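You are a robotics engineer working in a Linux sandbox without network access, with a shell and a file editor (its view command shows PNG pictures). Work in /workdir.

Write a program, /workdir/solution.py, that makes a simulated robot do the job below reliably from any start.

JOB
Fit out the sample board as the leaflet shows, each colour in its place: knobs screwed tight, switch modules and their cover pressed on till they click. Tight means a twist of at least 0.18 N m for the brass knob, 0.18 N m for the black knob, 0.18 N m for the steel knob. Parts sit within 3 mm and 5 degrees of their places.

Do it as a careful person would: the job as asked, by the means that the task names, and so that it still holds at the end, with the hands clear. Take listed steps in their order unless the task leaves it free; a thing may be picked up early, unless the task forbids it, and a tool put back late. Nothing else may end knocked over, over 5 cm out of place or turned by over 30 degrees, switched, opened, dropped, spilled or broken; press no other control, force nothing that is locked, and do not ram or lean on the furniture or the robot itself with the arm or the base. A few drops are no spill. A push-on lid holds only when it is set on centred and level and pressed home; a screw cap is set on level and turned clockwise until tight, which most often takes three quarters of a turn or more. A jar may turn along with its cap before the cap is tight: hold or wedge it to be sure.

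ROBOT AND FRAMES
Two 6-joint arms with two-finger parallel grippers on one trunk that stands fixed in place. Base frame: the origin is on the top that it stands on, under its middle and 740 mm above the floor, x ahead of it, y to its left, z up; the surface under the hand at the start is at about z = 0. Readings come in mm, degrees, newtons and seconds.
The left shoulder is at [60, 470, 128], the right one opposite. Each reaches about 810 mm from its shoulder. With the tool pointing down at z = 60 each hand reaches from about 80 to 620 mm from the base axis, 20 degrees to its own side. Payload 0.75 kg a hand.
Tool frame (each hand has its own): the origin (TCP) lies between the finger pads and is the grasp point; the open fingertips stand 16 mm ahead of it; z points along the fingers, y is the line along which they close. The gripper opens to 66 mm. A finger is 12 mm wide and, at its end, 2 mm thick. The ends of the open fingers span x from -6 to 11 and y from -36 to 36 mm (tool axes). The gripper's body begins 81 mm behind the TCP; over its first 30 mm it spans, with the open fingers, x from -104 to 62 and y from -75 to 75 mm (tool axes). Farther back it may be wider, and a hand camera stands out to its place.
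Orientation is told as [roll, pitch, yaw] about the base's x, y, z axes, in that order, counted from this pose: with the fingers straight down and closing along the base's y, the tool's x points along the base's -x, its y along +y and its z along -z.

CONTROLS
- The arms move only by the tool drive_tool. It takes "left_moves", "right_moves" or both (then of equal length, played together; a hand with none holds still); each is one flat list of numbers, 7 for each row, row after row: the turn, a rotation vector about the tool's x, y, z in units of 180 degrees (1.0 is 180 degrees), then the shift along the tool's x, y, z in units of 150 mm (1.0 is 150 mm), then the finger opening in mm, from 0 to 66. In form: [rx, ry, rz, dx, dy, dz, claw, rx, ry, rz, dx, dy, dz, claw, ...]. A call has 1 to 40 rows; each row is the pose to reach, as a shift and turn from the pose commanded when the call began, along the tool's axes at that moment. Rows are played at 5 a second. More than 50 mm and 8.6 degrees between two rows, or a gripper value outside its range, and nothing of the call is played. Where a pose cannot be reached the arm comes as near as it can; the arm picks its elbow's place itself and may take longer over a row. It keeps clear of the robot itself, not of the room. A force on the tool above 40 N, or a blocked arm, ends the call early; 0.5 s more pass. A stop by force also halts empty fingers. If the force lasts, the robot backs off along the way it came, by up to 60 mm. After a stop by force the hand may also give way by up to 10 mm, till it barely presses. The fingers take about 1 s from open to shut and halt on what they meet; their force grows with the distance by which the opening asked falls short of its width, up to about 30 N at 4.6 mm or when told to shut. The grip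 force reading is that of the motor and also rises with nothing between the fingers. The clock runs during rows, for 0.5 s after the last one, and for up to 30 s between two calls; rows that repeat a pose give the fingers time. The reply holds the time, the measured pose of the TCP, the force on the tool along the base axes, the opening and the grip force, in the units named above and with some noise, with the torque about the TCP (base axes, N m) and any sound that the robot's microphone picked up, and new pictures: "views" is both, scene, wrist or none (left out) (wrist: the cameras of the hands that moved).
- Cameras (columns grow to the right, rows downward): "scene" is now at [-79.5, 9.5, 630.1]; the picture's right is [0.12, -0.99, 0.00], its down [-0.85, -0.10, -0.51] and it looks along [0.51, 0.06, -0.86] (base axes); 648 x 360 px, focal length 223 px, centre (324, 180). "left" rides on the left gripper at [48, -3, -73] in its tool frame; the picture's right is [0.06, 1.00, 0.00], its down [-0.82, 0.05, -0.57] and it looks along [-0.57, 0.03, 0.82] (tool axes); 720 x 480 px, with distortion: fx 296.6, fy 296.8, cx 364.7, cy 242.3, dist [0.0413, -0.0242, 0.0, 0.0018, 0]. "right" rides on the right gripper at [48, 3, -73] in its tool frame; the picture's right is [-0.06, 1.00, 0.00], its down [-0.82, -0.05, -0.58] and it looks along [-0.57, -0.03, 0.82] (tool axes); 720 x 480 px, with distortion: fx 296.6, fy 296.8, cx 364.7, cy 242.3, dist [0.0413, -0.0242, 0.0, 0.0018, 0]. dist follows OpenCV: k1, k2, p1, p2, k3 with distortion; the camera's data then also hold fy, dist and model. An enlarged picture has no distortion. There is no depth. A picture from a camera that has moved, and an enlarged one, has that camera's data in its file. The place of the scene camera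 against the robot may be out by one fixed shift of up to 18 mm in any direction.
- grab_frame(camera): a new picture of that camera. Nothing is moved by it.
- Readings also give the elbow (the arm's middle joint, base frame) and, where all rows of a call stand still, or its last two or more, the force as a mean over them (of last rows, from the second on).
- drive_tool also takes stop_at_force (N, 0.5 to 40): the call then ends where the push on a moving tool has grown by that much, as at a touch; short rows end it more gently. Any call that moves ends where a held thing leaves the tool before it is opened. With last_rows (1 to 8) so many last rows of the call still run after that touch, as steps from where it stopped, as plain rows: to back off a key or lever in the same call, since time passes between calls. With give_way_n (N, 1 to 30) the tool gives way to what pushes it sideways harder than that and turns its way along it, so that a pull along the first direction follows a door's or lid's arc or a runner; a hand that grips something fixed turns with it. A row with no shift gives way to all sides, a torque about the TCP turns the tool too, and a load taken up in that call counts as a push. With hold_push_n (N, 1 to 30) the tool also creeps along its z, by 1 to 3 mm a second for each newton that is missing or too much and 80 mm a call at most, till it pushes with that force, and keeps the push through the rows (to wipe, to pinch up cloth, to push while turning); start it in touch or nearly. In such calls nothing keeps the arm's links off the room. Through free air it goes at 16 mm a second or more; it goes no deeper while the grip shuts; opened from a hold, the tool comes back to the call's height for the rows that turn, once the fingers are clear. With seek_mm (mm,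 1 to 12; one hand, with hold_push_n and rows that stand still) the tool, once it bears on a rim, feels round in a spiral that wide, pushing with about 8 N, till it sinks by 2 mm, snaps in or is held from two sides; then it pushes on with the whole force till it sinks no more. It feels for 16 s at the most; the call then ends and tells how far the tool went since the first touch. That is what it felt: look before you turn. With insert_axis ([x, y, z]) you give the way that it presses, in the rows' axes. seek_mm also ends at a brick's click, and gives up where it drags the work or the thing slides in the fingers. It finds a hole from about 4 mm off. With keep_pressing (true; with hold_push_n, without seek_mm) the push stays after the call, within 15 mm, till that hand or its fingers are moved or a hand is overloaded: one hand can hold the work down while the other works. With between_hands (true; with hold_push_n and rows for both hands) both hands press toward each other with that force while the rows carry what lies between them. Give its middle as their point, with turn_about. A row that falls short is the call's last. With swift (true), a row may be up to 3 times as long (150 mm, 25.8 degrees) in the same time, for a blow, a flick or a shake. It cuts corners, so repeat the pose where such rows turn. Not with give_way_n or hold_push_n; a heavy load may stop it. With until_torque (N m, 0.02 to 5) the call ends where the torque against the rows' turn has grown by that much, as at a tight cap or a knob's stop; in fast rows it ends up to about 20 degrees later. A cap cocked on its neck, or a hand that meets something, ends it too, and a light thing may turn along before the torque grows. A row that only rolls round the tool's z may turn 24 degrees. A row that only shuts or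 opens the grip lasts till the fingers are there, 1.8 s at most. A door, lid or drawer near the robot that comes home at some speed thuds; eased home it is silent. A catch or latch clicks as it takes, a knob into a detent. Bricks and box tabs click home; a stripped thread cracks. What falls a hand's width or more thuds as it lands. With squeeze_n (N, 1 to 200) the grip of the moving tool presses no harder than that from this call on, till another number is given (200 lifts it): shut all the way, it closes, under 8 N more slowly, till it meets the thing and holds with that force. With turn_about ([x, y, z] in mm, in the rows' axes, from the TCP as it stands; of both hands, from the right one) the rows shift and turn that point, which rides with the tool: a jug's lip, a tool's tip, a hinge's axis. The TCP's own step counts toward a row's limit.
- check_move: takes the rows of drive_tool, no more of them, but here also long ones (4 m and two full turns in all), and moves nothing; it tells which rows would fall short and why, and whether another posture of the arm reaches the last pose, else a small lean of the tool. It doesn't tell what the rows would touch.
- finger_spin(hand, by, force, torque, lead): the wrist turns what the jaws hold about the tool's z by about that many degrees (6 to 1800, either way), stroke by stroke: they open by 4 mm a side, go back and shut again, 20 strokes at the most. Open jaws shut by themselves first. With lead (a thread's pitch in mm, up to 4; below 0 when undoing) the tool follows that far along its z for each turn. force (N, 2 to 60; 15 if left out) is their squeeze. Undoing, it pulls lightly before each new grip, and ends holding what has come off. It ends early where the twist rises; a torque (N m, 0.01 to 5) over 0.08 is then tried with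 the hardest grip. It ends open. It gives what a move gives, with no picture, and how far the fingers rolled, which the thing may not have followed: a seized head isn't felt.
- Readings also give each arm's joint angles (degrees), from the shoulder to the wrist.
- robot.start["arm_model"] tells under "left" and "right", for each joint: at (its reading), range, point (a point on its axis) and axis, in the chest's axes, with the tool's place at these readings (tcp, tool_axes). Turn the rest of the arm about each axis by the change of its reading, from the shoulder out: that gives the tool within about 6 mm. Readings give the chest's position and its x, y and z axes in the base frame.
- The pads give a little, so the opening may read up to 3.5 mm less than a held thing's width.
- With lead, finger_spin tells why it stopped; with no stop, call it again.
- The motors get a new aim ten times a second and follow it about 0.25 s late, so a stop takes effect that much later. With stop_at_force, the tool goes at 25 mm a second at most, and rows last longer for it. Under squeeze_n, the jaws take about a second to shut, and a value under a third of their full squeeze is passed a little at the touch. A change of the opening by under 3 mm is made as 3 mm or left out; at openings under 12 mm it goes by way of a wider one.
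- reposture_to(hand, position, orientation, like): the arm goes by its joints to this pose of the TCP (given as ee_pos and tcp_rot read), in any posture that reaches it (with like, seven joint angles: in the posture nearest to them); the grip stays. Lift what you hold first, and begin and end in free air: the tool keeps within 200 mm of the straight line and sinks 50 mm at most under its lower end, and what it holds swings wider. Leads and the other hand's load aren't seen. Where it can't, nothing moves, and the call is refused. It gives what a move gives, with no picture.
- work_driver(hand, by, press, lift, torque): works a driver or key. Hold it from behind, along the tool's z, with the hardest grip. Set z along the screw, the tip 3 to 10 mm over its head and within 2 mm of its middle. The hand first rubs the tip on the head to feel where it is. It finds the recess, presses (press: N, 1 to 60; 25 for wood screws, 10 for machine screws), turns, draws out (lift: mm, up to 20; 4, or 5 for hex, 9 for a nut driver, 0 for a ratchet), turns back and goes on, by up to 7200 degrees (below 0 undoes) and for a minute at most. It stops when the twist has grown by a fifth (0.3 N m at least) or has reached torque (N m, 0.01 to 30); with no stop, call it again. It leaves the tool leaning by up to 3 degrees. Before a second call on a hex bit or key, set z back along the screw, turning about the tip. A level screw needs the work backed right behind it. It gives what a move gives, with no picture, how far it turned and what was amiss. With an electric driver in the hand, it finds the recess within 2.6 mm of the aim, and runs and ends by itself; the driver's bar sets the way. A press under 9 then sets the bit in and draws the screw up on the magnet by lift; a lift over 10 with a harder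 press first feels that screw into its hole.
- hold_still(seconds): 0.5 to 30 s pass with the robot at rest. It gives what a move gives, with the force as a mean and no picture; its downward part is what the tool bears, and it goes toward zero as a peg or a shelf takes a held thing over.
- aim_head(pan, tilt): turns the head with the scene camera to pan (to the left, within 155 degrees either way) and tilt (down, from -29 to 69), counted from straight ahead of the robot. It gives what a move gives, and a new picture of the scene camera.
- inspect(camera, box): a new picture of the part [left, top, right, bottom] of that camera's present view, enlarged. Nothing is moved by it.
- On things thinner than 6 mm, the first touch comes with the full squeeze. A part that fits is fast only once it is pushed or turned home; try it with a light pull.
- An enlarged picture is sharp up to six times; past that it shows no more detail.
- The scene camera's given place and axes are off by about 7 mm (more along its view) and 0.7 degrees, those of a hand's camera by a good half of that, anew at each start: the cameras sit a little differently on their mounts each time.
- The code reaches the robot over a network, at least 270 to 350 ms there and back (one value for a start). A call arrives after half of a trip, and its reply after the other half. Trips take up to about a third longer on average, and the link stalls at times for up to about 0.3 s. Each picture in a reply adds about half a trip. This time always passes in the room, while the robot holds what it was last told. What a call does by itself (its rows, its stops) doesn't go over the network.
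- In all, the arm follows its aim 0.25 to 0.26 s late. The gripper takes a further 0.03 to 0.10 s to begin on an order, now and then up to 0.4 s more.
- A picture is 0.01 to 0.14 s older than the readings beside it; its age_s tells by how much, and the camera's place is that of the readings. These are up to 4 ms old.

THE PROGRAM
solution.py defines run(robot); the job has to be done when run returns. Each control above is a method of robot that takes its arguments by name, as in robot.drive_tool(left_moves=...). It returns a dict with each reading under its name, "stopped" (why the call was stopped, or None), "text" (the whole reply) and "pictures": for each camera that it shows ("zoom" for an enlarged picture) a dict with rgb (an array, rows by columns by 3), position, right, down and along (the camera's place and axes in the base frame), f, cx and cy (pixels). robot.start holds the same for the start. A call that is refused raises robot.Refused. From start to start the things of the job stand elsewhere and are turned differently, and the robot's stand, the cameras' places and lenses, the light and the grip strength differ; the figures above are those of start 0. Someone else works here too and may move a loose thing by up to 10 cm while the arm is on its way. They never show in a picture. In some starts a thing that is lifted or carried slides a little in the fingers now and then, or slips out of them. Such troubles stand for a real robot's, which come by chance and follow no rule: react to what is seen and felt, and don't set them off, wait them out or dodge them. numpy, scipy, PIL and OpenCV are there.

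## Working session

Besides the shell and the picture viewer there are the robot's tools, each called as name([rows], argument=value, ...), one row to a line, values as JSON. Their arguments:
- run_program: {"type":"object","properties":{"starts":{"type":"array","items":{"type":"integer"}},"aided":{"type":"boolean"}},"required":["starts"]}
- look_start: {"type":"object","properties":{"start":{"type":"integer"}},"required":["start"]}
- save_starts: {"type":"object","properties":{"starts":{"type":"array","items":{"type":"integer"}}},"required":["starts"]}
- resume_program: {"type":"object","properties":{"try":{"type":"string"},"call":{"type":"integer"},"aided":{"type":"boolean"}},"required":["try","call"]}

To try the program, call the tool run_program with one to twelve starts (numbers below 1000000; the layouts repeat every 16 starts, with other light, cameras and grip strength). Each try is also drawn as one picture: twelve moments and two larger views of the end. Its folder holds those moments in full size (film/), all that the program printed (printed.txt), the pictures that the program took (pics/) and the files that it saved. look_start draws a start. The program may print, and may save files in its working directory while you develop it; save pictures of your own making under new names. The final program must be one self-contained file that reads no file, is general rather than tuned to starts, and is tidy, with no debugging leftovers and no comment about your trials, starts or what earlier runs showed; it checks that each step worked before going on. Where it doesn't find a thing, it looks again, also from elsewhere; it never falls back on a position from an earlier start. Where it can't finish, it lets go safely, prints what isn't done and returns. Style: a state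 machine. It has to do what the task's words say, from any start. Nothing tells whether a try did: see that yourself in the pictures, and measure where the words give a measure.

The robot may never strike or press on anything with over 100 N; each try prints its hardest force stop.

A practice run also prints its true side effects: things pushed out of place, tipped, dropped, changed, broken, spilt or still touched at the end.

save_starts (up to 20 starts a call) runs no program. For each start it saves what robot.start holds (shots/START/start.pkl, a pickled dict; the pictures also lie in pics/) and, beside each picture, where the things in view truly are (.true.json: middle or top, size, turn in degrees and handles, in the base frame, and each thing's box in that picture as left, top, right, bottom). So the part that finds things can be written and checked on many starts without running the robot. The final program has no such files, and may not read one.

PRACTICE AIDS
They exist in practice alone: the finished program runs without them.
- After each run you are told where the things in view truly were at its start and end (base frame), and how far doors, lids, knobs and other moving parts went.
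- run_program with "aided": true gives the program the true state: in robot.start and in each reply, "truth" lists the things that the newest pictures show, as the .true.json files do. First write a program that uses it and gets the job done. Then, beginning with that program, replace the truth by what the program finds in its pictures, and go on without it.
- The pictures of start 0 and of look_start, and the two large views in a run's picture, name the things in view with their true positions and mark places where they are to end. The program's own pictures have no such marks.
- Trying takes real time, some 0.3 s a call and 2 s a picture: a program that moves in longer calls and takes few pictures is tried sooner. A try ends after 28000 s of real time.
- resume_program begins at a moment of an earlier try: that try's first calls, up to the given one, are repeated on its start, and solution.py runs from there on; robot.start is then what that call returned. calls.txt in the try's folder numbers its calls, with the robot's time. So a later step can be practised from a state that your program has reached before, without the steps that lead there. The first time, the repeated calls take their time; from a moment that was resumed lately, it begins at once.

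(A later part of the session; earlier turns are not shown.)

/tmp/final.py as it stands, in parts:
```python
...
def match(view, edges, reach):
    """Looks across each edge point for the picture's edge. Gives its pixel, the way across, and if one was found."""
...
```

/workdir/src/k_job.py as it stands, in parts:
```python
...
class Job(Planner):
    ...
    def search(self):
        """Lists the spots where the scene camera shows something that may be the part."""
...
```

run_program(starts=[92,93,94,95,96,97,98,99,100,101,102,103], aided=false)

```text
start 92: the program ran to its end; ended at 1995 s after 1003 calls; force stops 0; side effects: none; picture: runs/029_start92/film.png
truly, at the start (base frame, mm): marble sample middle [470.0, -456.0, 10.0], turned -66.0 degrees; granite sample middle [474.0, -368.0, 10.0], turned 89.0 degrees; limestone sample middle [285.0, -376.0, 10.0], turned -106.0 degrees; terrazzo sample middle [315.0, -230.0, 10.0], turned -98.0 degrees; blue door sample middle [394.0, 288.0, 9.0], turned 69.0 degrees; white door sample middle [433.0, 446.0, 9.0], turned 174.0 degrees; green door sample middle [133.0, 75.0, 9.0], turned -20.0 degrees; brass knob middle [163.0, 347.0, 13.0], turned -99.0 degrees; black knob middle [279.0, 387.0, 13.0], turned -15.0 degrees; steel knob middle [597.0, 361.0, 13.0], turned -58.0 degrees; switch module middle [187.0, -102.0, 14.0], turned -68.0 degrees; switch module middle [655.0, -276.0, 14.0], turned -163.0 degrees; switch cover middle [433.0, -239.0, 5.0], turned -170.0 degrees; sample board middle [360.0, 35.0, 23.0], turned -90.0 degrees; leaflet middle [633.0, 1.0, 133.0], turned -85.0 degrees
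truly, at the end (base frame, mm): marble sample middle [293.0, 162.0, 31.0], turned -90.0 degrees; granite sample middle [293.0, 76.0, 31.0], turned 90.0 degrees; limestone sample middle [294.0, -9.0, 31.0], turned -90.0 degrees; terrazzo sample middle [294.0, -94.0, 31.0], turned -90.0 degrees; blue door sample middle [399.0, 163.0, 30.0], turned -90.0 degrees; white door sample middle [399.0, 77.0, 30.0], turned -90.0 degrees; green door sample middle [400.0, -8.0, 30.0], turned -90.0 degrees; brass knob middle [379.0, 162.0, 52.0], turned -65.0 degrees; black knob middle [379.0, 77.0, 52.0], turned -39.0 degrees; steel knob middle [380.0, -8.0, 52.0], turned 27.0 degrees; switch module middle [382.0, -93.0, 32.0], turned -90.0 degrees; switch module middle [419.0, -93.0, 32.0], turned -90.0 degrees; switch cover middle [400.0, -93.0, 32.0], turned -90.0 degrees
The sample board is fitted out.

start 93: the program ran to its end; ended at 2707 s after 1347 calls; force stops 0; side effects: none; picture: runs/029_start93/film.png
truly, at the start (base frame, mm): marble sample middle [421.0, -342.0, 10.0], turned 91.0 degrees; granite sample middle [155.0, -23.0, 10.0], turned 96.0 degrees; limestone sample middle [445.0, -423.0, 10.0], turned -70.0 degrees; terrazzo sample middle [134.0, -123.0, 10.0], turned -168.0 degrees; blue door sample middle [217.0, 382.0, 9.0], turned -75.0 degrees; white door sample middle [421.0, 315.0, 9.0], turned -21.0 degrees; green door sample middle [303.0, 278.0, 9.0], turned -103.0 degrees; brass knob middle [353.0, 434.0, 13.0], turned -121.0 degrees; black knob middle [540.0, 273.0, 13.0], turned -109.0 degrees; steel knob middle [649.0, 275.0, 13.0], turned 5.0 degrees; switch module middle [200.0, -103.0, 14.0], turned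 -20.0 degrees; switch module middle [210.0, -220.0, 14.0], turned 69.0 degrees; switch cover middle [402.0, -228.0, 5.0], turned -52.0 degrees; sample board middle [360.0, 35.0, 23.0], turned -90.0 degrees; leaflet middle [622.0, -28.0, 133.0], turned -84.0 degrees
truly, at the end (base frame, mm): marble sample middle [290.0, 160.0, 31.0], turned 89.0 degrees; granite sample middle [289.0, 75.0, 31.0], turned 90.0 degrees; limestone sample middle [288.0, -11.0, 31.0], turned -91.0 degrees; terrazzo sample middle [288.0, -96.0, 31.0], turned 179.0 degrees; blue door sample middle [396.0, 158.0, 30.0], turned -90.0 degrees; white door sample middle [395.0, 74.0, 30.0], turned -90.0 degrees; green door sample middle [394.0, -12.0, 30.0], turned -91.0 degrees; brass knob middle [376.0, 159.0, 52.0], turned -132.0 degrees; black knob middle [375.0, 74.0, 52.0], turned -34.0 degrees; steel knob middle [374.0, -11.0, 52.0], turned -12.0 degrees; switch module middle [412.0, -97.0, 32.0], turned -90.0 degrees; switch module middle [375.0, -96.0, 32.0], turned 90.0 degrees; switch cover middle [394.0, -96.0, 32.0], turned -91.0 degrees
take: the left arm was stopped: stopped in row 5 (left hand): the held thing left the tool; the commanded pose is now the measured one
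check: the black knob does not sit in its place
tighten: the steel knob is not tight yet
The sample board is fitted out.

start 94: the program ran to its end; ended at 2063 s after 1040 calls; force stops 0; side effects: none; picture: runs/029_start94/film.png
truly, at the start (base frame, mm): marble sample middle [392.0, -375.0, 10.0], turned 44.0 degrees; granite sample middle [141.0, -100.0, 10.0], turned -48.0 degrees; limestone sample middle [203.0, -319.0, 10.0], turned 122.0 degrees; terrazzo sample middle [504.0, -523.0, 10.0], turned -62.0 degrees; blue door sample middle [159.0, 250.0, 9.0], turned 35.0 degrees; white door sample middle [456.0, 191.0, 9.0], turned -32.0 degrees; green door sample middle [128.0, 11.0, 9.0], turned -146.0 degrees; brass knob middle [322.0, 243.0, 13.0], turned 95.0 degrees; black knob middle [408.0, 301.0, 13.0], turned -130.0 degrees; steel knob middle [256.0, 303.0, 13.0], turned -177.0 degrees; switch module middle [297.0, -538.0, 14.0], turned 128.0 degrees; switch module middle [425.0, -456.0, 14.0], turned -78.0 degrees; switch cover middle [536.0, -315.0, 5.0], turned 176.0 degrees; sample board middle [360.0, -65.0, 23.0], turned -90.0 degrees; leaflet middle [645.0, -34.0, 133.0], turned -91.0 degrees
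truly, at the end (base frame, mm): marble sample middle [292.0, 60.0, 31.0], turned 0.0 degrees; granite sample middle [293.0, -24.0, 31.0], turned -90.0 degrees; limestone sample middle [293.0, -110.0, 31.0], turned 90.0 degrees; terrazzo sample middle [293.0, -195.0, 31.0], turned -90.0 degrees; blue door sample middle [398.0, 60.0, 30.0], turned -90.0 degrees; white door sample middle [399.0, -24.0, 30.0], turned -90.0 degrees; green door sample middle [399.0, -109.0, 30.0], turned -90.0 degrees; brass knob middle [378.0, 61.0, 52.0], turned 88.0 degrees; black knob middle [378.0, -24.0, 52.0], turned -42.0 degrees; steel knob middle [379.0, -109.0, 52.0], turned -96.0 degrees; switch module middle [418.0, -194.0, 32.0], turned 90.0 degrees; switch module middle [381.0, -194.0, 32.0], turned -90.0 degrees; switch cover middle [400.0, -194.0, 32.0], turned -89.0 degrees
The sample board is fitted out.

start 95: the simulator could not run this start; take another

start 96: the program ran to its end; ended at 2103 s after 1067 calls; force stops 0; side effects: none; picture: runs/029_start96/film.png
truly, at the start (base frame, mm): marble sample middle [529.0, -302.0, 10.0], turned 63.0 degrees; granite sample middle [140.0, 42.0, 10.0], turned -173.0 degrees; limestone sample middle [177.0, -358.0, 10.0], turned -46.0 degrees; terrazzo sample middle [540.0, -432.0, 10.0], turned -75.0 degrees; blue door sample middle [130.0, 283.0, 9.0], turned 103.0 degrees; white door sample middle [446.0, 315.0, 9.0], turned -105.0 degrees; green door sample middle [264.0, 321.0, 9.0], turned -69.0 degrees; brass knob middle [253.0, 399.0, 13.0], turned -167.0 degrees; black knob middle [396.0, 456.0, 13.0], turned 111.0 degrees; steel knob middle [366.0, 398.0, 13.0], turned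 176.0 degrees; switch module middle [289.0, -298.0, 14.0], turned 3.0 degrees; switch module middle [523.0, -131.0, 14.0], turned 163.0 degrees; switch cover middle [403.0, -233.0, 5.0], turned 92.0 degrees; sample board middle [360.0, 35.0, 23.0], turned -90.0 degrees; leaflet middle [654.0, 35.0, 133.0], turned -90.0 degrees
truly, at the end (base frame, mm): marble sample middle [289.0, 161.0, 31.0], turned 91.0 degrees; granite sample middle [291.0, 76.0, 31.0], turned -179.0 degrees; limestone sample middle [292.0, -10.0, 31.0], turned 1.0 degrees; terrazzo sample middle [294.0, -94.0, 31.0], turned -89.0 degrees; blue door sample middle [396.0, 162.0, 30.0], turned -89.0 degrees; white door sample middle [397.0, 77.0, 30.0], turned -89.0 degrees; green door sample middle [398.0, -8.0, 30.0], turned -89.0 degrees; brass knob middle [375.0, 162.0, 52.0], turned -177.0 degrees; black knob middle [377.0, 77.0, 52.0], turned -86.0 degrees; steel knob middle [378.0, -8.0, 52.0], turned 166.0 degrees; switch module middle [418.0, -92.0, 32.0], turned 91.0 degrees; switch module middle [381.0, -93.0, 32.0], turned -89.0 degrees; switch cover middle [400.0, -92.0, 32.0], turned 91.0 degrees
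approach: the limestone sample is not where it was
insert: the black knob does not go in
The sample board is fitted out.

start 97: the program ran to its end; ended at 2074 s after 998 calls; force stops 0; side effects: none; picture: runs/029_start97/film.png
truly, at the start (base frame, mm): marble sample middle [397.0, -199.0, 10.0], turned -50.0 degrees; granite sample middle [148.0, -32.0, 10.0], turned 162.0 degrees; limestone sample middle [209.0, -205.0, 10.0], turned -153.0 degrees; terrazzo sample middle [425.0, -354.0, 10.0], turned -59.0 degrees; blue door sample middle [345.0, 407.0, 9.0], turned 38.0 degrees; white door sample middle [103.0, 68.0, 9.0], turned 3.0 degrees; green door sample middle [307.0, 291.0, 9.0], turned -109.0 degrees; brass knob middle [562.0, 418.0, 13.0], turned -32.0 degrees; black knob middle [412.0, 247.0, 13.0], turned 76.0 degrees; steel knob middle [166.0, 295.0, 13.0], turned -97.0 degrees; switch module middle [473.0, -219.0, 14.0], turned 143.0 degrees; switch module middle [321.0, -235.0, 14.0], turned -145.0 degrees; switch cover middle [261.0, -350.0, 5.0], turned 169.0 degrees; sample board middle [360.0, 35.0, 23.0], turned -90.0 degrees; leaflet middle [604.0, 56.0, 133.0], turned -92.0 degrees
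truly, at the end (base frame, mm): marble sample middle [292.0, 160.0, 31.0], turned -90.0 degrees; granite sample middle [291.0, 75.0, 31.0], turned 179.0 degrees; limestone sample middle [291.0, -10.0, 31.0], turned 180.0 degrees; terrazzo sample middle [290.0, -96.0, 31.0], turned -90.0 degrees; blue door sample middle [398.0, 159.0, 30.0], turned -90.0 degrees; white door sample middle [397.0, 74.0, 30.0], turned -91.0 degrees; green door sample middle [397.0, -11.0, 30.0], turned -90.0 degrees; brass knob middle [378.0, 159.0, 52.0], turned -40.0 degrees; black knob middle [377.0, 74.0, 52.0], turned 114.0 degrees; steel knob middle [377.0, -11.0, 52.0], turned 11.0 degrees; switch module middle [415.0, -96.0, 32.0], turned -90.0 degrees; switch module middle [378.0, -96.0, 32.0], turned -90.0 degrees; switch cover middle [396.0, -96.0, 32.0], turned 90.0 degrees
approach: the marble sample is not where it was
The sample board is fitted out.

start 98: the simulator could not run this start; take another

start 99: the simulator could not run this start; take another

start 100: the program ran to its end; ended at 2212 s after 1093 calls; force stops 0; side effects: none; picture: runs/029_start100/film.png
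truly, at the start (base frame, mm): marble sample middle [348.0, -282.0, 10.0], turned -9.0 degrees; granite sample middle [500.0, -295.0, 10.0], turned -111.0 degrees; limestone sample middle [356.0, -370.0, 10.0], turned 81.0 degrees; terrazzo sample middle [128.0, -229.0, 10.0], turned 102.0 degrees; blue door sample middle [131.0, 160.0, 9.0], turned 173.0 degrees; white door sample middle [393.0, 234.0, 9.0], turned -87.0 degrees; green door sample middle [362.0, 439.0, 9.0], turned -138.0 degrees; brass knob middle [534.0, 320.0, 13.0], turned -5.0 degrees; black knob middle [172.0, 268.0, 13.0], turned -110.0 degrees; steel knob middle [533.0, 276.0, 13.0], turned -2.0 degrees; switch module middle [412.0, -231.0, 14.0], turned 80.0 degrees; switch module middle [268.0, -335.0, 14.0], turned 6.0 degrees; switch cover middle [222.0, -495.0, 5.0], turned 147.0 degrees; sample board middle [310.0, -15.0, 23.0], turned -90.0 degrees; leaflet middle [587.0, 1.0, 133.0], turned -90.0 degrees
truly, at the end (base frame, mm): marble sample middle [239.0, 110.0, 31.0], turned 1.0 degrees; granite sample middle [240.0, 25.0, 31.0], turned -89.0 degrees; limestone sample middle [242.0, -59.0, 31.0], turned 1.0 degrees; terrazzo sample middle [243.0, -144.0, 31.0], turned 91.0 degrees; blue door sample middle [345.0, 112.0, 30.0], turned -89.0 degrees; white door sample middle [347.0, 27.0, 30.0], turned -89.0 degrees; green door sample middle [348.0, -58.0, 30.0], turned -89.0 degrees; brass knob middle [325.0, 112.0, 52.0], turned -89.0 degrees; black knob middle [327.0, 27.0, 52.0], turned -130.0 degrees; steel knob middle [328.0, -58.0, 52.0], turned 12.0 degrees; switch module middle [368.0, -142.0, 32.0], turned 91.0 degrees; switch module middle [331.0, -143.0, 32.0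], turned 91.0 degrees; switch cover middle [349.0, -143.0, 32.0], turned 91.0 degrees
bring: the right arm was stopped: stopped in row 14 (right hand): the held thing left the tool; the commanded pose is now the measured one
approach: the terrazzo sample is not where it was
take: the left arm was stopped: stopped in row 2 (left hand): the held thing left the tool; the commanded pose is now the measured one
The sample board is fitted out.

start 101: the program ran to its end; ended at 2432 s after 1182 calls; force stops 0; side effects: none; picture: runs/029_start101/film.png
truly, at the start (base frame, mm): marble sample middle [547.0, -396.0, 10.0], turned -73.0 degrees; granite sample middle [443.0, -214.0, 10.0], turned -103.0 degrees; limestone sample middle [118.0, -192.0, 10.0], turned 121.0 degrees; terrazzo sample middle [287.0, -231.0, 10.0], turned -75.0 degrees; blue door sample middle [142.0, 321.0, 9.0], turned -165.0 degrees; white door sample middle [421.0, 323.0, 9.0], turned -85.0 degrees; green door sample middle [270.0, 284.0, 9.0], turned -89.0 degrees; brass knob middle [519.0, 326.0, 13.0], turned -149.0 degrees; black knob middle [297.0, 382.0, 13.0], turned -115.0 degrees; steel knob middle [555.0, 413.0, 13.0], turned 105.0 degrees; switch module middle [343.0, -420.0, 14.0], turned 33.0 degrees; switch module middle [215.0, -295.0, 14.0], turned -156.0 degrees; switch cover middle [586.0, -243.0, 5.0], turned -158.0 degrees; sample board middle [360.0, 35.0, 23.0], turned -90.0 degrees; leaflet middle [624.0, 55.0, 133.0], turned -96.0 degrees
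truly, at the end (base frame, mm): marble sample middle [291.0, 161.0, 31.0], turned -89.0 degrees; granite sample middle [292.0, 76.0, 31.0], turned 1.0 degrees; limestone sample middle [293.0, -9.0, 31.0], turned 91.0 degrees; terrazzo sample middle [294.0, -94.0, 31.0], turned -89.0 degrees; blue door sample middle [397.0, 162.0, 30.0], turned -89.0 degrees; white door sample middle [398.0, 77.0, 30.0], turned -89.0 degrees; green door sample middle [399.0, -8.0, 30.0], turned -89.0 degrees; brass knob middle [377.0, 161.0, 52.0], turned 112.0 degrees; black knob middle [378.0, 76.0, 52.0], turned -123.0 degrees; steel knob middle [379.0, -9.0, 52.0], turned 78.0 degrees; switch module middle [382.0, -93.0, 32.0], turned 91.0 degrees; switch module middle [419.0, -93.0, 32.0], turned -90.0 degrees; switch cover middle [400.0, -93.0, 32.0], turned -90.0 degrees
set_down: the right arm was stopped: stopped in row 6 (right hand): the held thing left the tool; the commanded pose is now the measured one
approach: the granite sample is not where it was
bring: the right arm was stopped: stopped in row 17 (right hand): the held thing left the tool; the commanded pose is now the measured one
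The sample board is fitted out.

start 102: the program ran to its end; ended at 2034 s after 1045 calls; force stops 0; side effects: none; picture: runs/029_start102/film.png
truly, at the start (base frame, mm): marble sample middle [141.0, -145.0, 10.0], turned 8.0 degrees; granite sample middle [287.0, -210.0, 10.0], turned 6.0 degrees; limestone sample middle [602.0, -277.0, 10.0], turned 165.0 degrees; terrazzo sample middle [374.0, -329.0, 10.0], turned 92.0 degrees; blue door sample middle [376.0, 304.0, 9.0], turned 62.0 degrees; white door sample middle [566.0, 301.0, 9.0], turned 160.0 degrees; green door sample middle [58.0, 247.0, 9.0], turned 138.0 degrees; brass knob middle [370.0, 441.0, 13.0], turned 2.0 degrees; black knob middle [468.0, 333.0, 13.0], turned -94.0 degrees; steel knob middle [275.0, 372.0, 13.0], turned -147.0 degrees; switch module middle [547.0, -372.0, 14.0], turned -12.0 degrees; switch module middle [506.0, -316.0, 14.0], turned -178.0 degrees; switch cover middle [159.0, -252.0, 5.0], turned 113.0 degrees; sample board middle [360.0, 35.0, 23.0], turned -90.0 degrees; leaflet middle [610.0, 8.0, 133.0], turned -84.0 degrees
truly, at the end (base frame, mm): marble sample middle [289.0, 163.0, 31.0], turned 0.0 degrees; granite sample middle [291.0, 77.0, 31.0], turned 1.0 degrees; limestone sample middle [291.0, -7.0, 31.0], turned -89.0 degrees; terrazzo sample middle [293.0, -92.0, 31.0], turned 91.0 degrees; blue door sample middle [395.0, 165.0, 30.0], turned -89.0 degrees; white door sample middle [396.0, 80.0, 30.0], turned -89.0 degrees; green door sample middle [398.0, -5.0, 30.0], turned -89.0 degrees; brass knob middle [375.0, 164.0, 52.0], turned -1.0 degrees; black knob middle [376.0, 79.0, 52.0], turned -94.0 degrees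; steel knob middle [378.0, -6.0, 52.0], turned -96.0 degrees; switch module middle [380.0, -91.0, 32.0], turned -89.0 degrees; switch module middle [417.0, -90.0, 32.0], turned -89.0 degrees; switch cover middle [399.0, -91.0, 32.0], turned 91.0 degrees
take: the left arm was stopped: stopped in row 5 (left hand): the held thing left the tool; the commanded pose is now the measured one
The sample board is fitted out.

start 103: the program ran to its end; ended at 1995 s after 989 calls; force stops 0; side effects: none; picture: runs/029_start103/film.png
truly, at the start (base frame, mm): marble sample middle [216.0, -418.0, 10.0], turned 6.0 degrees; granite sample middle [376.0, -322.0, 10.0], turned -40.0 degrees; limestone sample middle [168.0, -80.0, 10.0], turned -165.0 degrees; terrazzo sample middle [190.0, -236.0, 10.0], turned 7.0 degrees; blue door sample middle [233.0, 244.0, 9.0], turned -170.0 degrees; white door sample middle [437.0, 210.0, 9.0], turned -163.0 degrees; green door sample middle [517.0, 378.0, 9.0], turned -67.0 degrees; brass knob middle [319.0, 287.0, 13.0], turned 69.0 degrees; black knob middle [537.0, 274.0, 13.0], turned -89.0 degrees; steel knob middle [252.0, 365.0, 13.0], turned -124.0 degrees; switch module middle [105.0, -322.0, 14.0], turned 142.0 degrees; switch module middle [344.0, -425.0, 14.0], turned -147.0 degrees; switch cover middle [524.0, -367.0, 5.0], turned 121.0 degrees; sample board middle [360.0, -65.0, 23.0], turned -90.0 degrees; leaflet middle [601.0, -63.0, 133.0], turned -92.0 degrees
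truly, at the end (base frame, mm): marble sample middle [292.0, 59.0, 31.0], turned 0.0 degrees; granite sample middle [293.0, -25.0, 31.0], turned 0.0 degrees; limestone sample middle [293.0, -110.0, 31.0], turned 180.0 degrees; terrazzo sample middle [293.0, -195.0, 31.0], turned 0.0 degrees; blue door sample middle [398.0, 61.0, 30.0], turned -90.0 degrees; white door sample middle [398.0, -25.0, 30.0], turned -90.0 degrees; green door sample middle [399.0, -110.0, 30.0], turned -90.0 degrees; brass knob middle [378.0, 60.0, 52.0], turned 63.0 degrees; black knob middle [379.0, -25.0, 52.0], turned -27.0 degrees; steel knob middle [379.0, -110.0, 52.0], turned -43.0 degrees; switch module middle [418.0, -195.0, 32.0], turned -90.0 degrees; switch module middle [381.0, -195.0, 32.0], turned -90.0 degrees; switch cover middle [400.0, -195.0, 32.0], turned -89.0 degrees
The sample board is fitted out.
```

```bash
cd /workdir && cp -r src old/src_029 && grep -h twists runs/029_*/trace.txt | cut -c21-260 | sed 's/0\.//g' | awk 'NF>15'; echo; awk '/STATE insert black knob/{p=1} p' runs/029_start93/trace.txt | grep -v -E "settle|travel|survey|fallen|  board" | cut -c1-190 | head -90
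```

```text
[12 16 20 21 22 21 23 22 16 14 13 15 20 17 23 20 27 27] 05 [-26 -31 1.73]
[14 18 07 15 15 15 15 15 21 25 24 24 29] 04 [-08 -20 -89]
[10 10 12 14 17 19 17 16 13 09 04 07 12 20 20 24 24 28 26] 06 [-00 -54 1.92]
[09 08 14 14 18 18 21 16 20 18 17 15 15 13 11 09 04 04 11 13 16 17 23 22 25 31] 10 [-1.71 -1.47 -05]
[15 15 11 17 23 16 16 17 17 12 12 13 13 18 21 22 25 25 28] 05 [90 -26 38]
[02 -00 02 -02 -00 -00 -00 01 -00 02 -02 02 -01 03 -01 02 01 03 -00 -02 -02 -00 04 -01 -02 05 02 01 02 03 -01 02 03 -01 -01 03] 05 [-1.02 17 -98]
[13 16 16 17 13 16 15 18 16 21 21 26 26 27] 07 [-71 -92 30]
[06 18 16 17 20 21 22 18 16 11 14 19 19 25 29] 07 [49 -1.06 -93]

 631  1129 STATE insert black knob
 634  1134   held change [-0.17 -0.05 0.20 -0.03 -0.17 0.01] 0.84 0.76 49
 636  1140   lower 46.05 miss [0.65 -1.09 -0.00 -0.06 -0.10 -0.10] [-1.50 1.40 6.00]
 637  1142   circle 0.00 height 46.04 miss [0.85 -1.08 -0.01 -0.16 0.00 -0.10] [2.30 -3.00 0.00]
 639  1150   pull 1.50 47.19 6.52 0.03 [1.60 -3.70 -0.70]
 640  1152   pull 3.00 47.19 -0.23 0.03 [-1.00 0.70 -0.20]
 644  1160 STATE check black knob
 646  1162   sits black knob [0.00 0.00 0.00 0.00 0.00 0.00] 0.00 0.00 0
 646  1162 SETBACK check the black knob does not sit in its place
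 646  1162 STATE recover black knob
 650  1170 STATE choose black knob
 650  1170 STATE search black knob
 658  1178    black knob False
 663  1178   leads [438.00 60.00] [222.00 26.00] [377.43 76.10] [222.00 92.00] [226.00 -120.00]
 663  1178 STATE examine black knob
 675  1214   examined [407.61 56.21 57.00] -> [408.91 57.63 53.06] yaw -101.85 tilt 90.47 0.96 0.88 324
 675  1214 STATE choose black knob
 676  1214 CHOOSE black knob left 174.16 0 (0 -90) 43.00 [333.00 300.11 13.20 127.04 0.53 -127.04]
 676  1214 STATE approach black knob
 679  1236   see black knob [0.17 -0.10 -1.36 0.03 0.05 -0.06] 0.85 0.75 73
 682  1241   see black knob [0.19 0.04 0.40 0.04 0.13 -0.06] 0.82 0.74 71
 682  1241 STATE take black knob
 687  1253   grip 25.50 33.00
 688  1255 STATE set_down black knob
 691  1265   held change [-0.94 0.04 -0.34 0.00 0.23 -0.05] 0.65 0.62 56
 693  1270   set down [-0.92 0.82 0.58 0.43 0.40 -0.29]
 697  1278 STATE choose black knob
 697  1278 STATE search black knob
 705  1286    black knob ([307.25 294.46 0.01] 1.22)
 710  1286   leads [308.00 292.00] [220.00 178.00] [332.02 300.91] [222.00 28.00] [222.00 92.00]
 710  1286 STATE examine black knob
 722  1319   examined [309.22 292.97 18.00] -> [319.39 297.74 14.07] yaw -99.92 tilt 85.55 0.98 0.94 313
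 722  1319 STATE choose black knob
 723  1319 CHOOSE black knob left 47.38 160 (0 54) 43.00 [290.70 163.08 42.84 10.43 7.37 -69.25]
 723  1319 STATE approach black knob
 726  1347   see black knob [-1.82 -0.89 1.84 0.01 0.13 -0.34] 0.90 0.75 65
 729  1352   see black knob [-0.50 -0.31 0.47 -0.02 0.26 0.09] 0.79 0.69 57
 729  1352 STATE take black knob
 733  1363   grip 25.80 33.10
 734  1366 STATE set_down black knob
 737  1374   held change [0.11 -0.13 -0.41 0.01 0.23 0.01] 0.95 0.79 69
 739  1380   set down [-1.39 0.26 1.13 0.00 0.28 -0.09]
 743  1389 STATE choose black knob
 743  1389 STATE search black knob
 751  1394    black knob False
 756  1394   leads [308.00 174.00] [220.00 176.00] [288.89 163.79] [218.00 136.00] [222.00 26.00]
 756  1394 STATE examine black knob
 768  1429   examined [284.30 162.70 59.00] -> [289.07 163.47 53.39] yaw -173.31 tilt 0.06 0.96 0.94 276
 768  1429 STATE choose black knob
 769  1429 CHOOSE black knob left 0.14 180 (0 0) 43.00 False
 769  1429 STATE approach black knob
 772  1450   see black knob [-0.22 -0.04 0.34 0.03 -0.01 2.56] 1.00 1.00 57
 775  1455   see black knob [-0.15 -0.19 0.17 0.05 0.02 -0.67] 0.97 0.95 56
 775  1455 STATE take black knob
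 779  1465   grip 25.50 33.80
 782  1469   held change [1.76 -0.05 -1.77 0.00 -0.04 0.01] 0.83 0.71 48
 782  1469 STATE bring black knob
 785  1474   held change [-0.10 -0.07 1.14 0.02 -0.12 0.00] 0.83 0.77 48
 785  1474 STATE insert black knob
 788  1479   held change [-0.49 0.05 0.67 -0.03 -0.03 0.02] 0.95 0.86 55
 795  1494   lower 44.75 miss [0.70 -0.13 -0.00 0.03 -0.06 0.12] [0.90 0.30 6.70]
 796  1496   circle 0.00 height 44.85 miss [0.60 -0.13 0.00 0.03 -0.06 0.12] [0.80 -1.60 0.90]
 798  1506   pull 1.50 43.47 0.10 0.06 [-1.10 0.80 -10.40]
 802  1514 STATE check black knob
 804  1516   sits black knob [0.18 0.22 -0.22 -0.09 -0.01 -0.01] 1.00 1.00 58
 804  1516 STATE screw black knob
 816  1552   stroke 149.88 0.07 [0.45 -0.29 -1.57] [-0.80 0.60 3.80]
 822  1574   stroke 149.19 0.07 [-0.55 0.42 -1.57] [1.90 -3.60 -0.10]
 827  1594   stroke 149.36 0.10 [0.45 -0.08 -1.17] [-1.30 -0.40 -0.60]
 834  1617   stroke 149.23 0.03 [0.86 -0.12 2.26] [0.10 0.60 0.00]
 839  1638   stroke 149.31 0.04 [0.06 0.09 1.06] [-1.40 1.00 -0.60]
 849  1664   stroke 149.84 0.06 [-0.84 0.14 -2.70] [1.30 -3.00 4.30]
 855  1684    >> drive_tool stopped in row 24 (left hand): the torque grew by the amount asked; the commanded pose is now the measured one stopped in row 24 (left hand): the torque grew by t
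 855  1684   stroke 30.90 -0.20 [-0.80 0.22 -0.67] [0.20 0.40 1.10]
 860  1692 STATE tighten black knob
 892  1751   twists [0.15 0.15 0.11 0.17 0.23 0.16 0.16 0.17 0.17 0.12 0.12 0.13 0.13 0.18 0.21 0.22 0.25 0.25 0.28] 0.05 [0.90 -0.26 0.38]
 896  1758 STATE check black knob
 898  1760   sits black knob [-0.03 0.13 -0.13 -0.02 0.02 0.20] 1.00 1.00 58
 898  1760 STATE look_over black knob
 906  1766 STATE choose black knob
 907  1766 CHOOSE steel knob left 39.15 120 (0 20) 43.00 [291.74 -8.68 41.00 -0.00 -0.00 -119.32]
 907  1766 STATE approach steel knob
 910  1788   see steel knob [-1.76 1.52 -1.05 0.01 -0.01 0.10] 1.00 1.00 48
 913  1792   see steel knob [-0.13 -0.06 -0.44 -0.01 -0.00 0.04] 1.00 0.95 48
 913  1792 STATE take steel knob
 917  1802   grip 25.80 33.30
 918  1804 STATE set_down steel knob
 921  1815   held change [-0.14 0.00 -0.37 -0.01 0.02 -0.00] 0.92 0.79 44
 924  1822   set down [-0.94 -2.00 0.90 -0.17 -0.26 -0.19]
 928  1830 STATE choose steel knob
```

```bash
cd /workdir && awk '/STATE bring black knob/{p=1} /STATE screw black/{p=0} p' runs/029_start96/trace.txt | grep -v -E "travel|survey|fallen" | cut -c1-170 | awk '!/settle/ || /settle [6]/' | head -70
```

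```text
 591  1036 STATE bring black knob
 594  1045   held change [0.16 -0.00 -0.17 -0.02 -0.16 -0.00] 0.83 0.72 48
 594  1045   board [-0.04 -0.07 0.52 0.09 0.02 0.07] 0.93 285 [0.06 0.15 0.08 0.06 0.10 0.04]
 594  1045 STATE insert black knob
 597  1049   held change [0.10 -0.04 -0.11 -0.04 -0.14 -0.01] 0.78 0.67 45
 597  1049   board [0.03 0.25 0.03 0.01 0.05 0.03] 0.92 242 [0.05 0.15 0.08 0.06 0.10 0.04]
 603  1059    settle 6 [-0.04 0.58 0.04 0.18 0.05 0.01] [-0.00 -0.04 0.08 -0.08 -0.21 0.02]
 604  1061   lower 46.26 miss [1.01 -0.31 -0.00 -0.02 -0.05 0.13] [0.40 -0.20 0.00]
 605  1063   circle 0.00 height 45.35 miss [0.40 -0.22 -0.00 0.08 0.05 0.03] [2.30 -2.40 -0.70]
 607  1070   pull 1.50 45.98 2.10 0.03 [1.00 -1.30 -2.90]
 608  1072   pull 3.00 45.98 2.40 0.03 [-0.50 1.30 -0.60]
 609  1074   pull 5.00 45.98 2.58 0.03 [-2.40 2.30 -0.90]
 613  1084   held change [0.74 0.05 0.10 0.04 -0.07 -0.00] 0.95 0.84 55
 613  1084   board [-0.16 -0.11 -0.06 -0.00 -0.03 0.00] 0.94 247 [0.05 0.13 0.08 0.06 0.10 0.04]
 619  1094    settle 6 [0.50 -1.17 0.56 -0.32 -0.02 -0.19] [-0.04 -0.02 0.14 0.19 0.14 -0.27]
 620  1097   lower 45.32 miss [-0.22 -0.39 -0.01 0.09 0.17 -0.18] [-0.40 0.50 3.10]
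 621  1104   circle 1.20 height 45.32 miss [0.59 -0.18 0.00 -0.11 -0.12 0.04] [1.50 -1.50 -1.60]
 623  1142   pull 1.50 47.99 1.51 0.03 [1.50 -1.10 -0.60]
 624  1144   pull 3.00 47.99 2.31 0.03 [-0.50 -1.20 -1.70]
 625  1146   pull 5.00 47.99 5.08 0.03 [-0.50 1.10 -1.70]
 626  1148 SETBACK insert the black knob does not go in
 626  1148 STATE recover black knob
 627  1150 STATE set_down black knob
 630  1155   held change [-0.22 0.01 -0.05 0.04 0.23 -0.00] 0.79 0.67 46
 630  1155   board [0.11 -0.53 -0.00 0.29 0.02 -0.01] 0.96 382 [0.06 0.10 0.08 0.05 0.13 0.04]
 632  1160   set down [-0.13 1.81 1.27 0.44 0.04 0.34]
 636  1168 STATE choose black knob
 637  1168 CHOOSE black knob left 0.07 180 (0 0) 43.00 False
 637  1168 STATE approach black knob
 640  1177   see black knob [2.40 0.06 -1.72 -0.02 0.05 -0.49] 0.93 0.89 54
 643  1182   see black knob [0.21 0.15 -0.14 0.02 0.09 -0.77] 1.00 0.93 58
 643  1182 STATE take black knob
 647  1192   grip 25.40 32.90
 650  1196   held change [1.90 -0.04 -2.84 -0.05 -0.01 0.01] 0.83 0.62 48
 650  1196 STATE bring black knob
 653  1201   held change [-0.33 -0.06 0.60 -0.03 -0.05 -0.01] 0.81 0.71 47
 653  1201   board [-0.24 0.27 0.52 0.06 0.00 -0.02] 0.94 294 [0.05 0.14 0.08 0.06 0.10 0.03]
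 653  1201 STATE insert black knob
 656  1205   held change [-0.12 0.04 0.27 -0.00 -0.16 0.00] 0.84 0.74 49
 656  1205   board [0.12 0.12 0.24 -0.05 0.14 0.04] 0.95 227 [0.05 0.14 0.16 0.14 0.11 0.04]
 659  1212   lower 43.52 miss [-0.46 -0.07 -0.00 0.18 0.18 0.02] [0.30 0.40 6.50]
 660  1214   circle 0.00 height 43.63 miss [-0.55 -0.07 -0.00 0.08 0.18 0.13] [1.80 -3.30 1.60]
 662  1223   pull 1.50 43.18 0.00 0.08 [1.00 -3.10 -10.80]
 666  1230 STATE check black knob
 668  1232   board [-0.09 -0.39 -0.77 0.15 -0.17 -0.07] 0.94 526 [0.15 0.09 0.08 0.05 0.07 0.05]
 668  1232   sits black knob [0.17 -0.00 -0.33 -0.11 -0.18 -0.06] 1.00 1.00 58
```

```bash
cd /workdir && cat > dev/pulls.py <<'E'
import sys,glob,re,numpy as np
rows=[]
for d in sorted(sum((glob.glob(f'/workdir/runs/{a}_*') for a in sys.argv[1:]),[])):
    try: T=open(d+'/trace.txt').read().split('\n')
    except OSError: continue
    cur=None; name=None
    for i,l in enumerate(T):
        m=re.match(r'\s*(\d+)\s+\d+ STATE (\w+) (.*)',l)
        if m: st,name=m.group(2),m.group(3)
        if name and 'knob' in name and st=='insert':
            m=re.search(r'circle (\S+) height (\S+) miss \[(\S+) (\S+)',l)
            if m: cur=dict(run=d[-11:],n=int(l[:4]),name=name.split()[0],r=float(m.group(1)),h=float(m.group(2)),miss=(float(m.group(3)),float(m.group(4))),pulls=[])
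            m=re.search(r'pull (\S+) (\S+) (\S+) (\S+) \[\S+ \S+ (\S+)\]',l)
            if m:
                if not cur['pulls']: rows.append(cur)
                cur['before']=float(m.group(2)); cur['pulls'].append((float(m.group(3)),float(m.group(5))))
                cur['ok']='STATE check' in T[i+1] or (len(T)>i+2 and 'STATE check' in T[i+2] and 'pull' not in T[i+1])
ok=[r for r in rows if r['ok']]; one=[r for r in ok if len(r['pulls'])==1]
print(len(rows),'tries',len(ok),'ok',len(one),'at first pull')
for k in ('brass','black','steel'):
    h=[r['h'] for r in one if r['name']==k]; print(k,len(h),'h pct',np.percentile(h,[0,10,50,90,100]).round(1),'sunk',np.percentile([r['before']-r['h'] for r in one if r['name']==k],[0,10,50,90,100]).round(1))
print('rise',np.percentile([r['pulls'][0][0] for r in one],[0,10,50,90,100]),'force',np.percentile([r['pulls'][0][1] for r in one],[0,10,50,90,100]))
for r in rows:
    if not(r['ok'] and len(r['pulls'])==1): print(r['run'],r['n'],r['name'],r['r'],'h',r['h'],'->',r['before'],r['miss'],r['pulls'],r['ok'])
E
python3 dev/pulls.py 020 021 023 026 029; awk '/STATE screw steel knob/{p=1} p' runs/029_start93/trace.txt | grep -E "stroke|STATE|>>" | cut -c1-130 | head -24
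```

```text
158 tries 147 ok 126 at first pull
brass 52 h pct [43.1 43.4 43.8 45.5 45.9] sunk [-1.9 -0.9 -0.4 -0.3 -0.1]
black 48 h pct [42.9 43.2 44.1 45.3 46. ] sunk [-1.5 -0.8 -0.5 -0.3 -0.1]
steel 26 h pct [43.2 43.5 44.  44.8 46.6] sunk [-1.3 -0.9 -0.4 -0.3 -0.1]
rise [-0.22 -0.02  0.09  0.21  0.31] force [-19.3  -13.35 -10.9   -8.2   -6.1 ]
020_start39 528 black 0.0 h 43.17 -> 42.69 (-0.2, 0.18) [(0.0, -4.9), (0.09, -9.7)] True
021_start32 650 steel 0.0 h 44.68 -> 43.82 (1.85, 0.16) [(-0.02, 4.4), (0.0, -1.0)] True
021_start35 597 black 0.0 h 46.31 -> 46.26 (0.87, -0.16) [(2.07, -1.9), (2.62, -3.0), (4.84, -1.5)] False
021_start35 614 black 1.2 h 44.14 -> 44.24 (2.45, -1.33) [(1.1, -1.9), (1.54, -1.7), (4.2, -2.6)] False
021_start35 626 black 2.4 h 44.92 -> 44.87 (1.12, -0.81) [(2.02, -1.6), (2.54, -1.6), (3.49, -2.2)] False
021_start38 489 brass 0.0 h 45.09 -> 44.99 (0.14, -0.28) [(3.4, -1.9), (3.01, -1.1), (6.91, -2.1)] False
021_start38 774 steel 0.0 h 43.53 -> 43.03 (0.12, -0.11) [(0.1, -4.9), (0.1, -1.0)] True
021_start44 708 steel 0.0 h 45.91 -> 47.52 (0.78, 0.66) [(1.42, -0.9), (2.31, -1.6), (2.72, -1.1)] False
021_start44 722 steel 1.2 h 44.8 -> 41.89 (2.08, 0.85) [(1.3, -0.2), (2.23, -1.5), (5.6, -2.3)] False
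021_start44 735 steel 2.4 h 43.93 -> 45.12 (1.57, 0.22) [(0.85, 2.5), (3.51, -1.3), (3.6, -1.5)] False
021_start44 781 steel 0.0 h 43.97 -> 43.66 (-0.52, -0.14) [(0.0, -1.0), (-0.1, -9.7)] True
021_start45 545 black 0.0 h 44.52 -> 44.12 (-0.71, -0.23) [(0.1, -5.4), (0.1, -14.7)] True
021_start45 692 steel 0.0 h 44.05 -> 43.34 (-0.46, 0.29) [(0.1, 2.4), (0.1, -0.3)] True
021_start46 688 black 0.0 h 44.62 -> 44.33 (0.18, 0.38) [(0.05, -1.6), (0.13, -2.4)] True
023_start48 688 steel 0.0 h 45.62 -> 44.84 (-0.31, -1.06) [(0.0, 0.2), (0.0, -6.0)] True
023_start49 702 steel 0.0 h 43.45 -> 43.08 (0.14, 0.28) [(0.01, 0.7), (0.11, -12.5)] True
023_start50 494 brass 0.0 h 43.42 -> 42.9 (0.25, -0.24) [(-0.0, -5.3), (-0.0, -9.7)] True
023_start52 700 steel 0.0 h 46.05 -> 45.94 (-0.05, -0.55) [(2.0, -2.6), (3.3, -2.3), (4.9, -1.9)] False
023_start60 698 steel 0.0 h 43.86 -> 43.32 (0.02, 0.08) [(0.08, -2.9), (-0.02, -6.5)] True
026_start83 575 black 0.0 h 45.74 -> 45.29 (0.09, -0.97) [(4.71, -1.2), (1.8, -0.6), (5.82, -3.0)] False
026_start85 717 steel 0.0 h 43.7 -> 42.96 (-0.37, 0.22) [(0.03, 4.5), (0.13, -6.1)] True
026_start86 778 steel 0.0 h 44.17 -> 43.66 (0.25, -0.15) [(0.0, 1.4), (0.09, -3.6)] True
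29_start100 824 steel 0.0 h 45.46 -> 44.94 (-0.22, 0.87) [(0.0, -5.0), (0.1, -9.5)] True
29_start101 804 steel 0.0 h 48.49 -> 46.5 (0.93, -0.02) [(0.02, 0.2), (0.12, -13.3)] True
29_start102 760 steel 0.0 h 44.09 -> 43.69 (0.34, -0.12) [(-0.01, -1.6), (0.09, -3.8)] True
029_start92 684 steel 0.0 h 45.53 -> 44.03 (-0.52, 0.74) [(-0.02, 2.3), (-0.02, -8.4)] True
029_start93 637 black 0.0 h 46.04 -> 47.19 (0.85, -1.08) [(6.52, -0.7), (-0.23, -0.2)] True
029_start93 956 steel 0.0 h 44.71 -> 44.03 (0.21, 0.72) [(0.0, 5.2), (0.32, -13.6)] True
029_start96 605 black 0.0 h 45.35 -> 45.98 (0.4, -0.22) [(2.1, -2.9), (2.4, -0.6), (2.58, -0.9)] False
029_start96 621 black 1.2 h 45.32 -> 47.99 (0.59, -0.18) [(1.51, -0.6), (2.31, -1.7), (5.08, -1.7)] False
029_start96 783 steel 0.0 h 44.74 -> 43.86 (0.01, 0.3) [(0.05, -3.2), (-0.05, -3.0)] True
029_start97 715 steel 0.0 h 45.76 -> 45.36 (-0.32, -1.19) [(0.01, -4.6), (-0.07, -5.2)] True
 965  1910 STATE screw steel knob
 976  1945   stroke 149.30 0.08 [0.11 0.05 -2.99] [-2.00 0.40 -1.10]
 982  1966   stroke 148.87 0.09 [-0.20 -1.35 -1.58] [-1.70 -3.70 -0.10]
 992  1994   stroke 149.83 0.05 [0.01 0.95 -1.18] [-4.00 -3.50 0.50]
1000  2018   stroke 149.40 0.08 [-0.19 0.55 -2.08] [0.40 -1.90 2.10]
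1005  2037   stroke 149.55 0.08 [-0.09 0.85 -0.58] [-0.10 0.00 -0.10]
1015  2066   stroke 149.38 0.03 [-2.90 -4.04 -1.06] [0.20 -0.90 0.00]
1024  2086    >> drive_tool stopped in row 8 (right hand): the torque grew by the amount asked; the commanded pose is now the meas
1024  2086   stroke -93.76 -0.07 [3.80 -6.68 -0.47] [0.50 1.30 2.20]
1029  2095 STATE tighten steel knob
1098  2220 STATE recover steel knob
1110  2234 STATE choose steel knob
1110  2234 STATE revisit steel knob
1111  2249 STATE check steel knob
1113  2250 STATE screw steel knob
1122  2271    >> drive_tool stopped in row 8 (right hand): the torque grew by the amount asked; the commanded pose is now the meas
1122  2271   stroke -94.55 -0.23 [0.02 -0.40 -0.77] [0.00 1.10 0.30]
1127  2280 STATE tighten steel knob
1154  2330 STATE check steel knob
1156  2332 STATE look_over steel knob
1164  2338 STATE choose steel knob
1165  2338 STATE approach far switch module
1171  2359 STATE take far switch module
1177  2370 STATE bring far switch module
```

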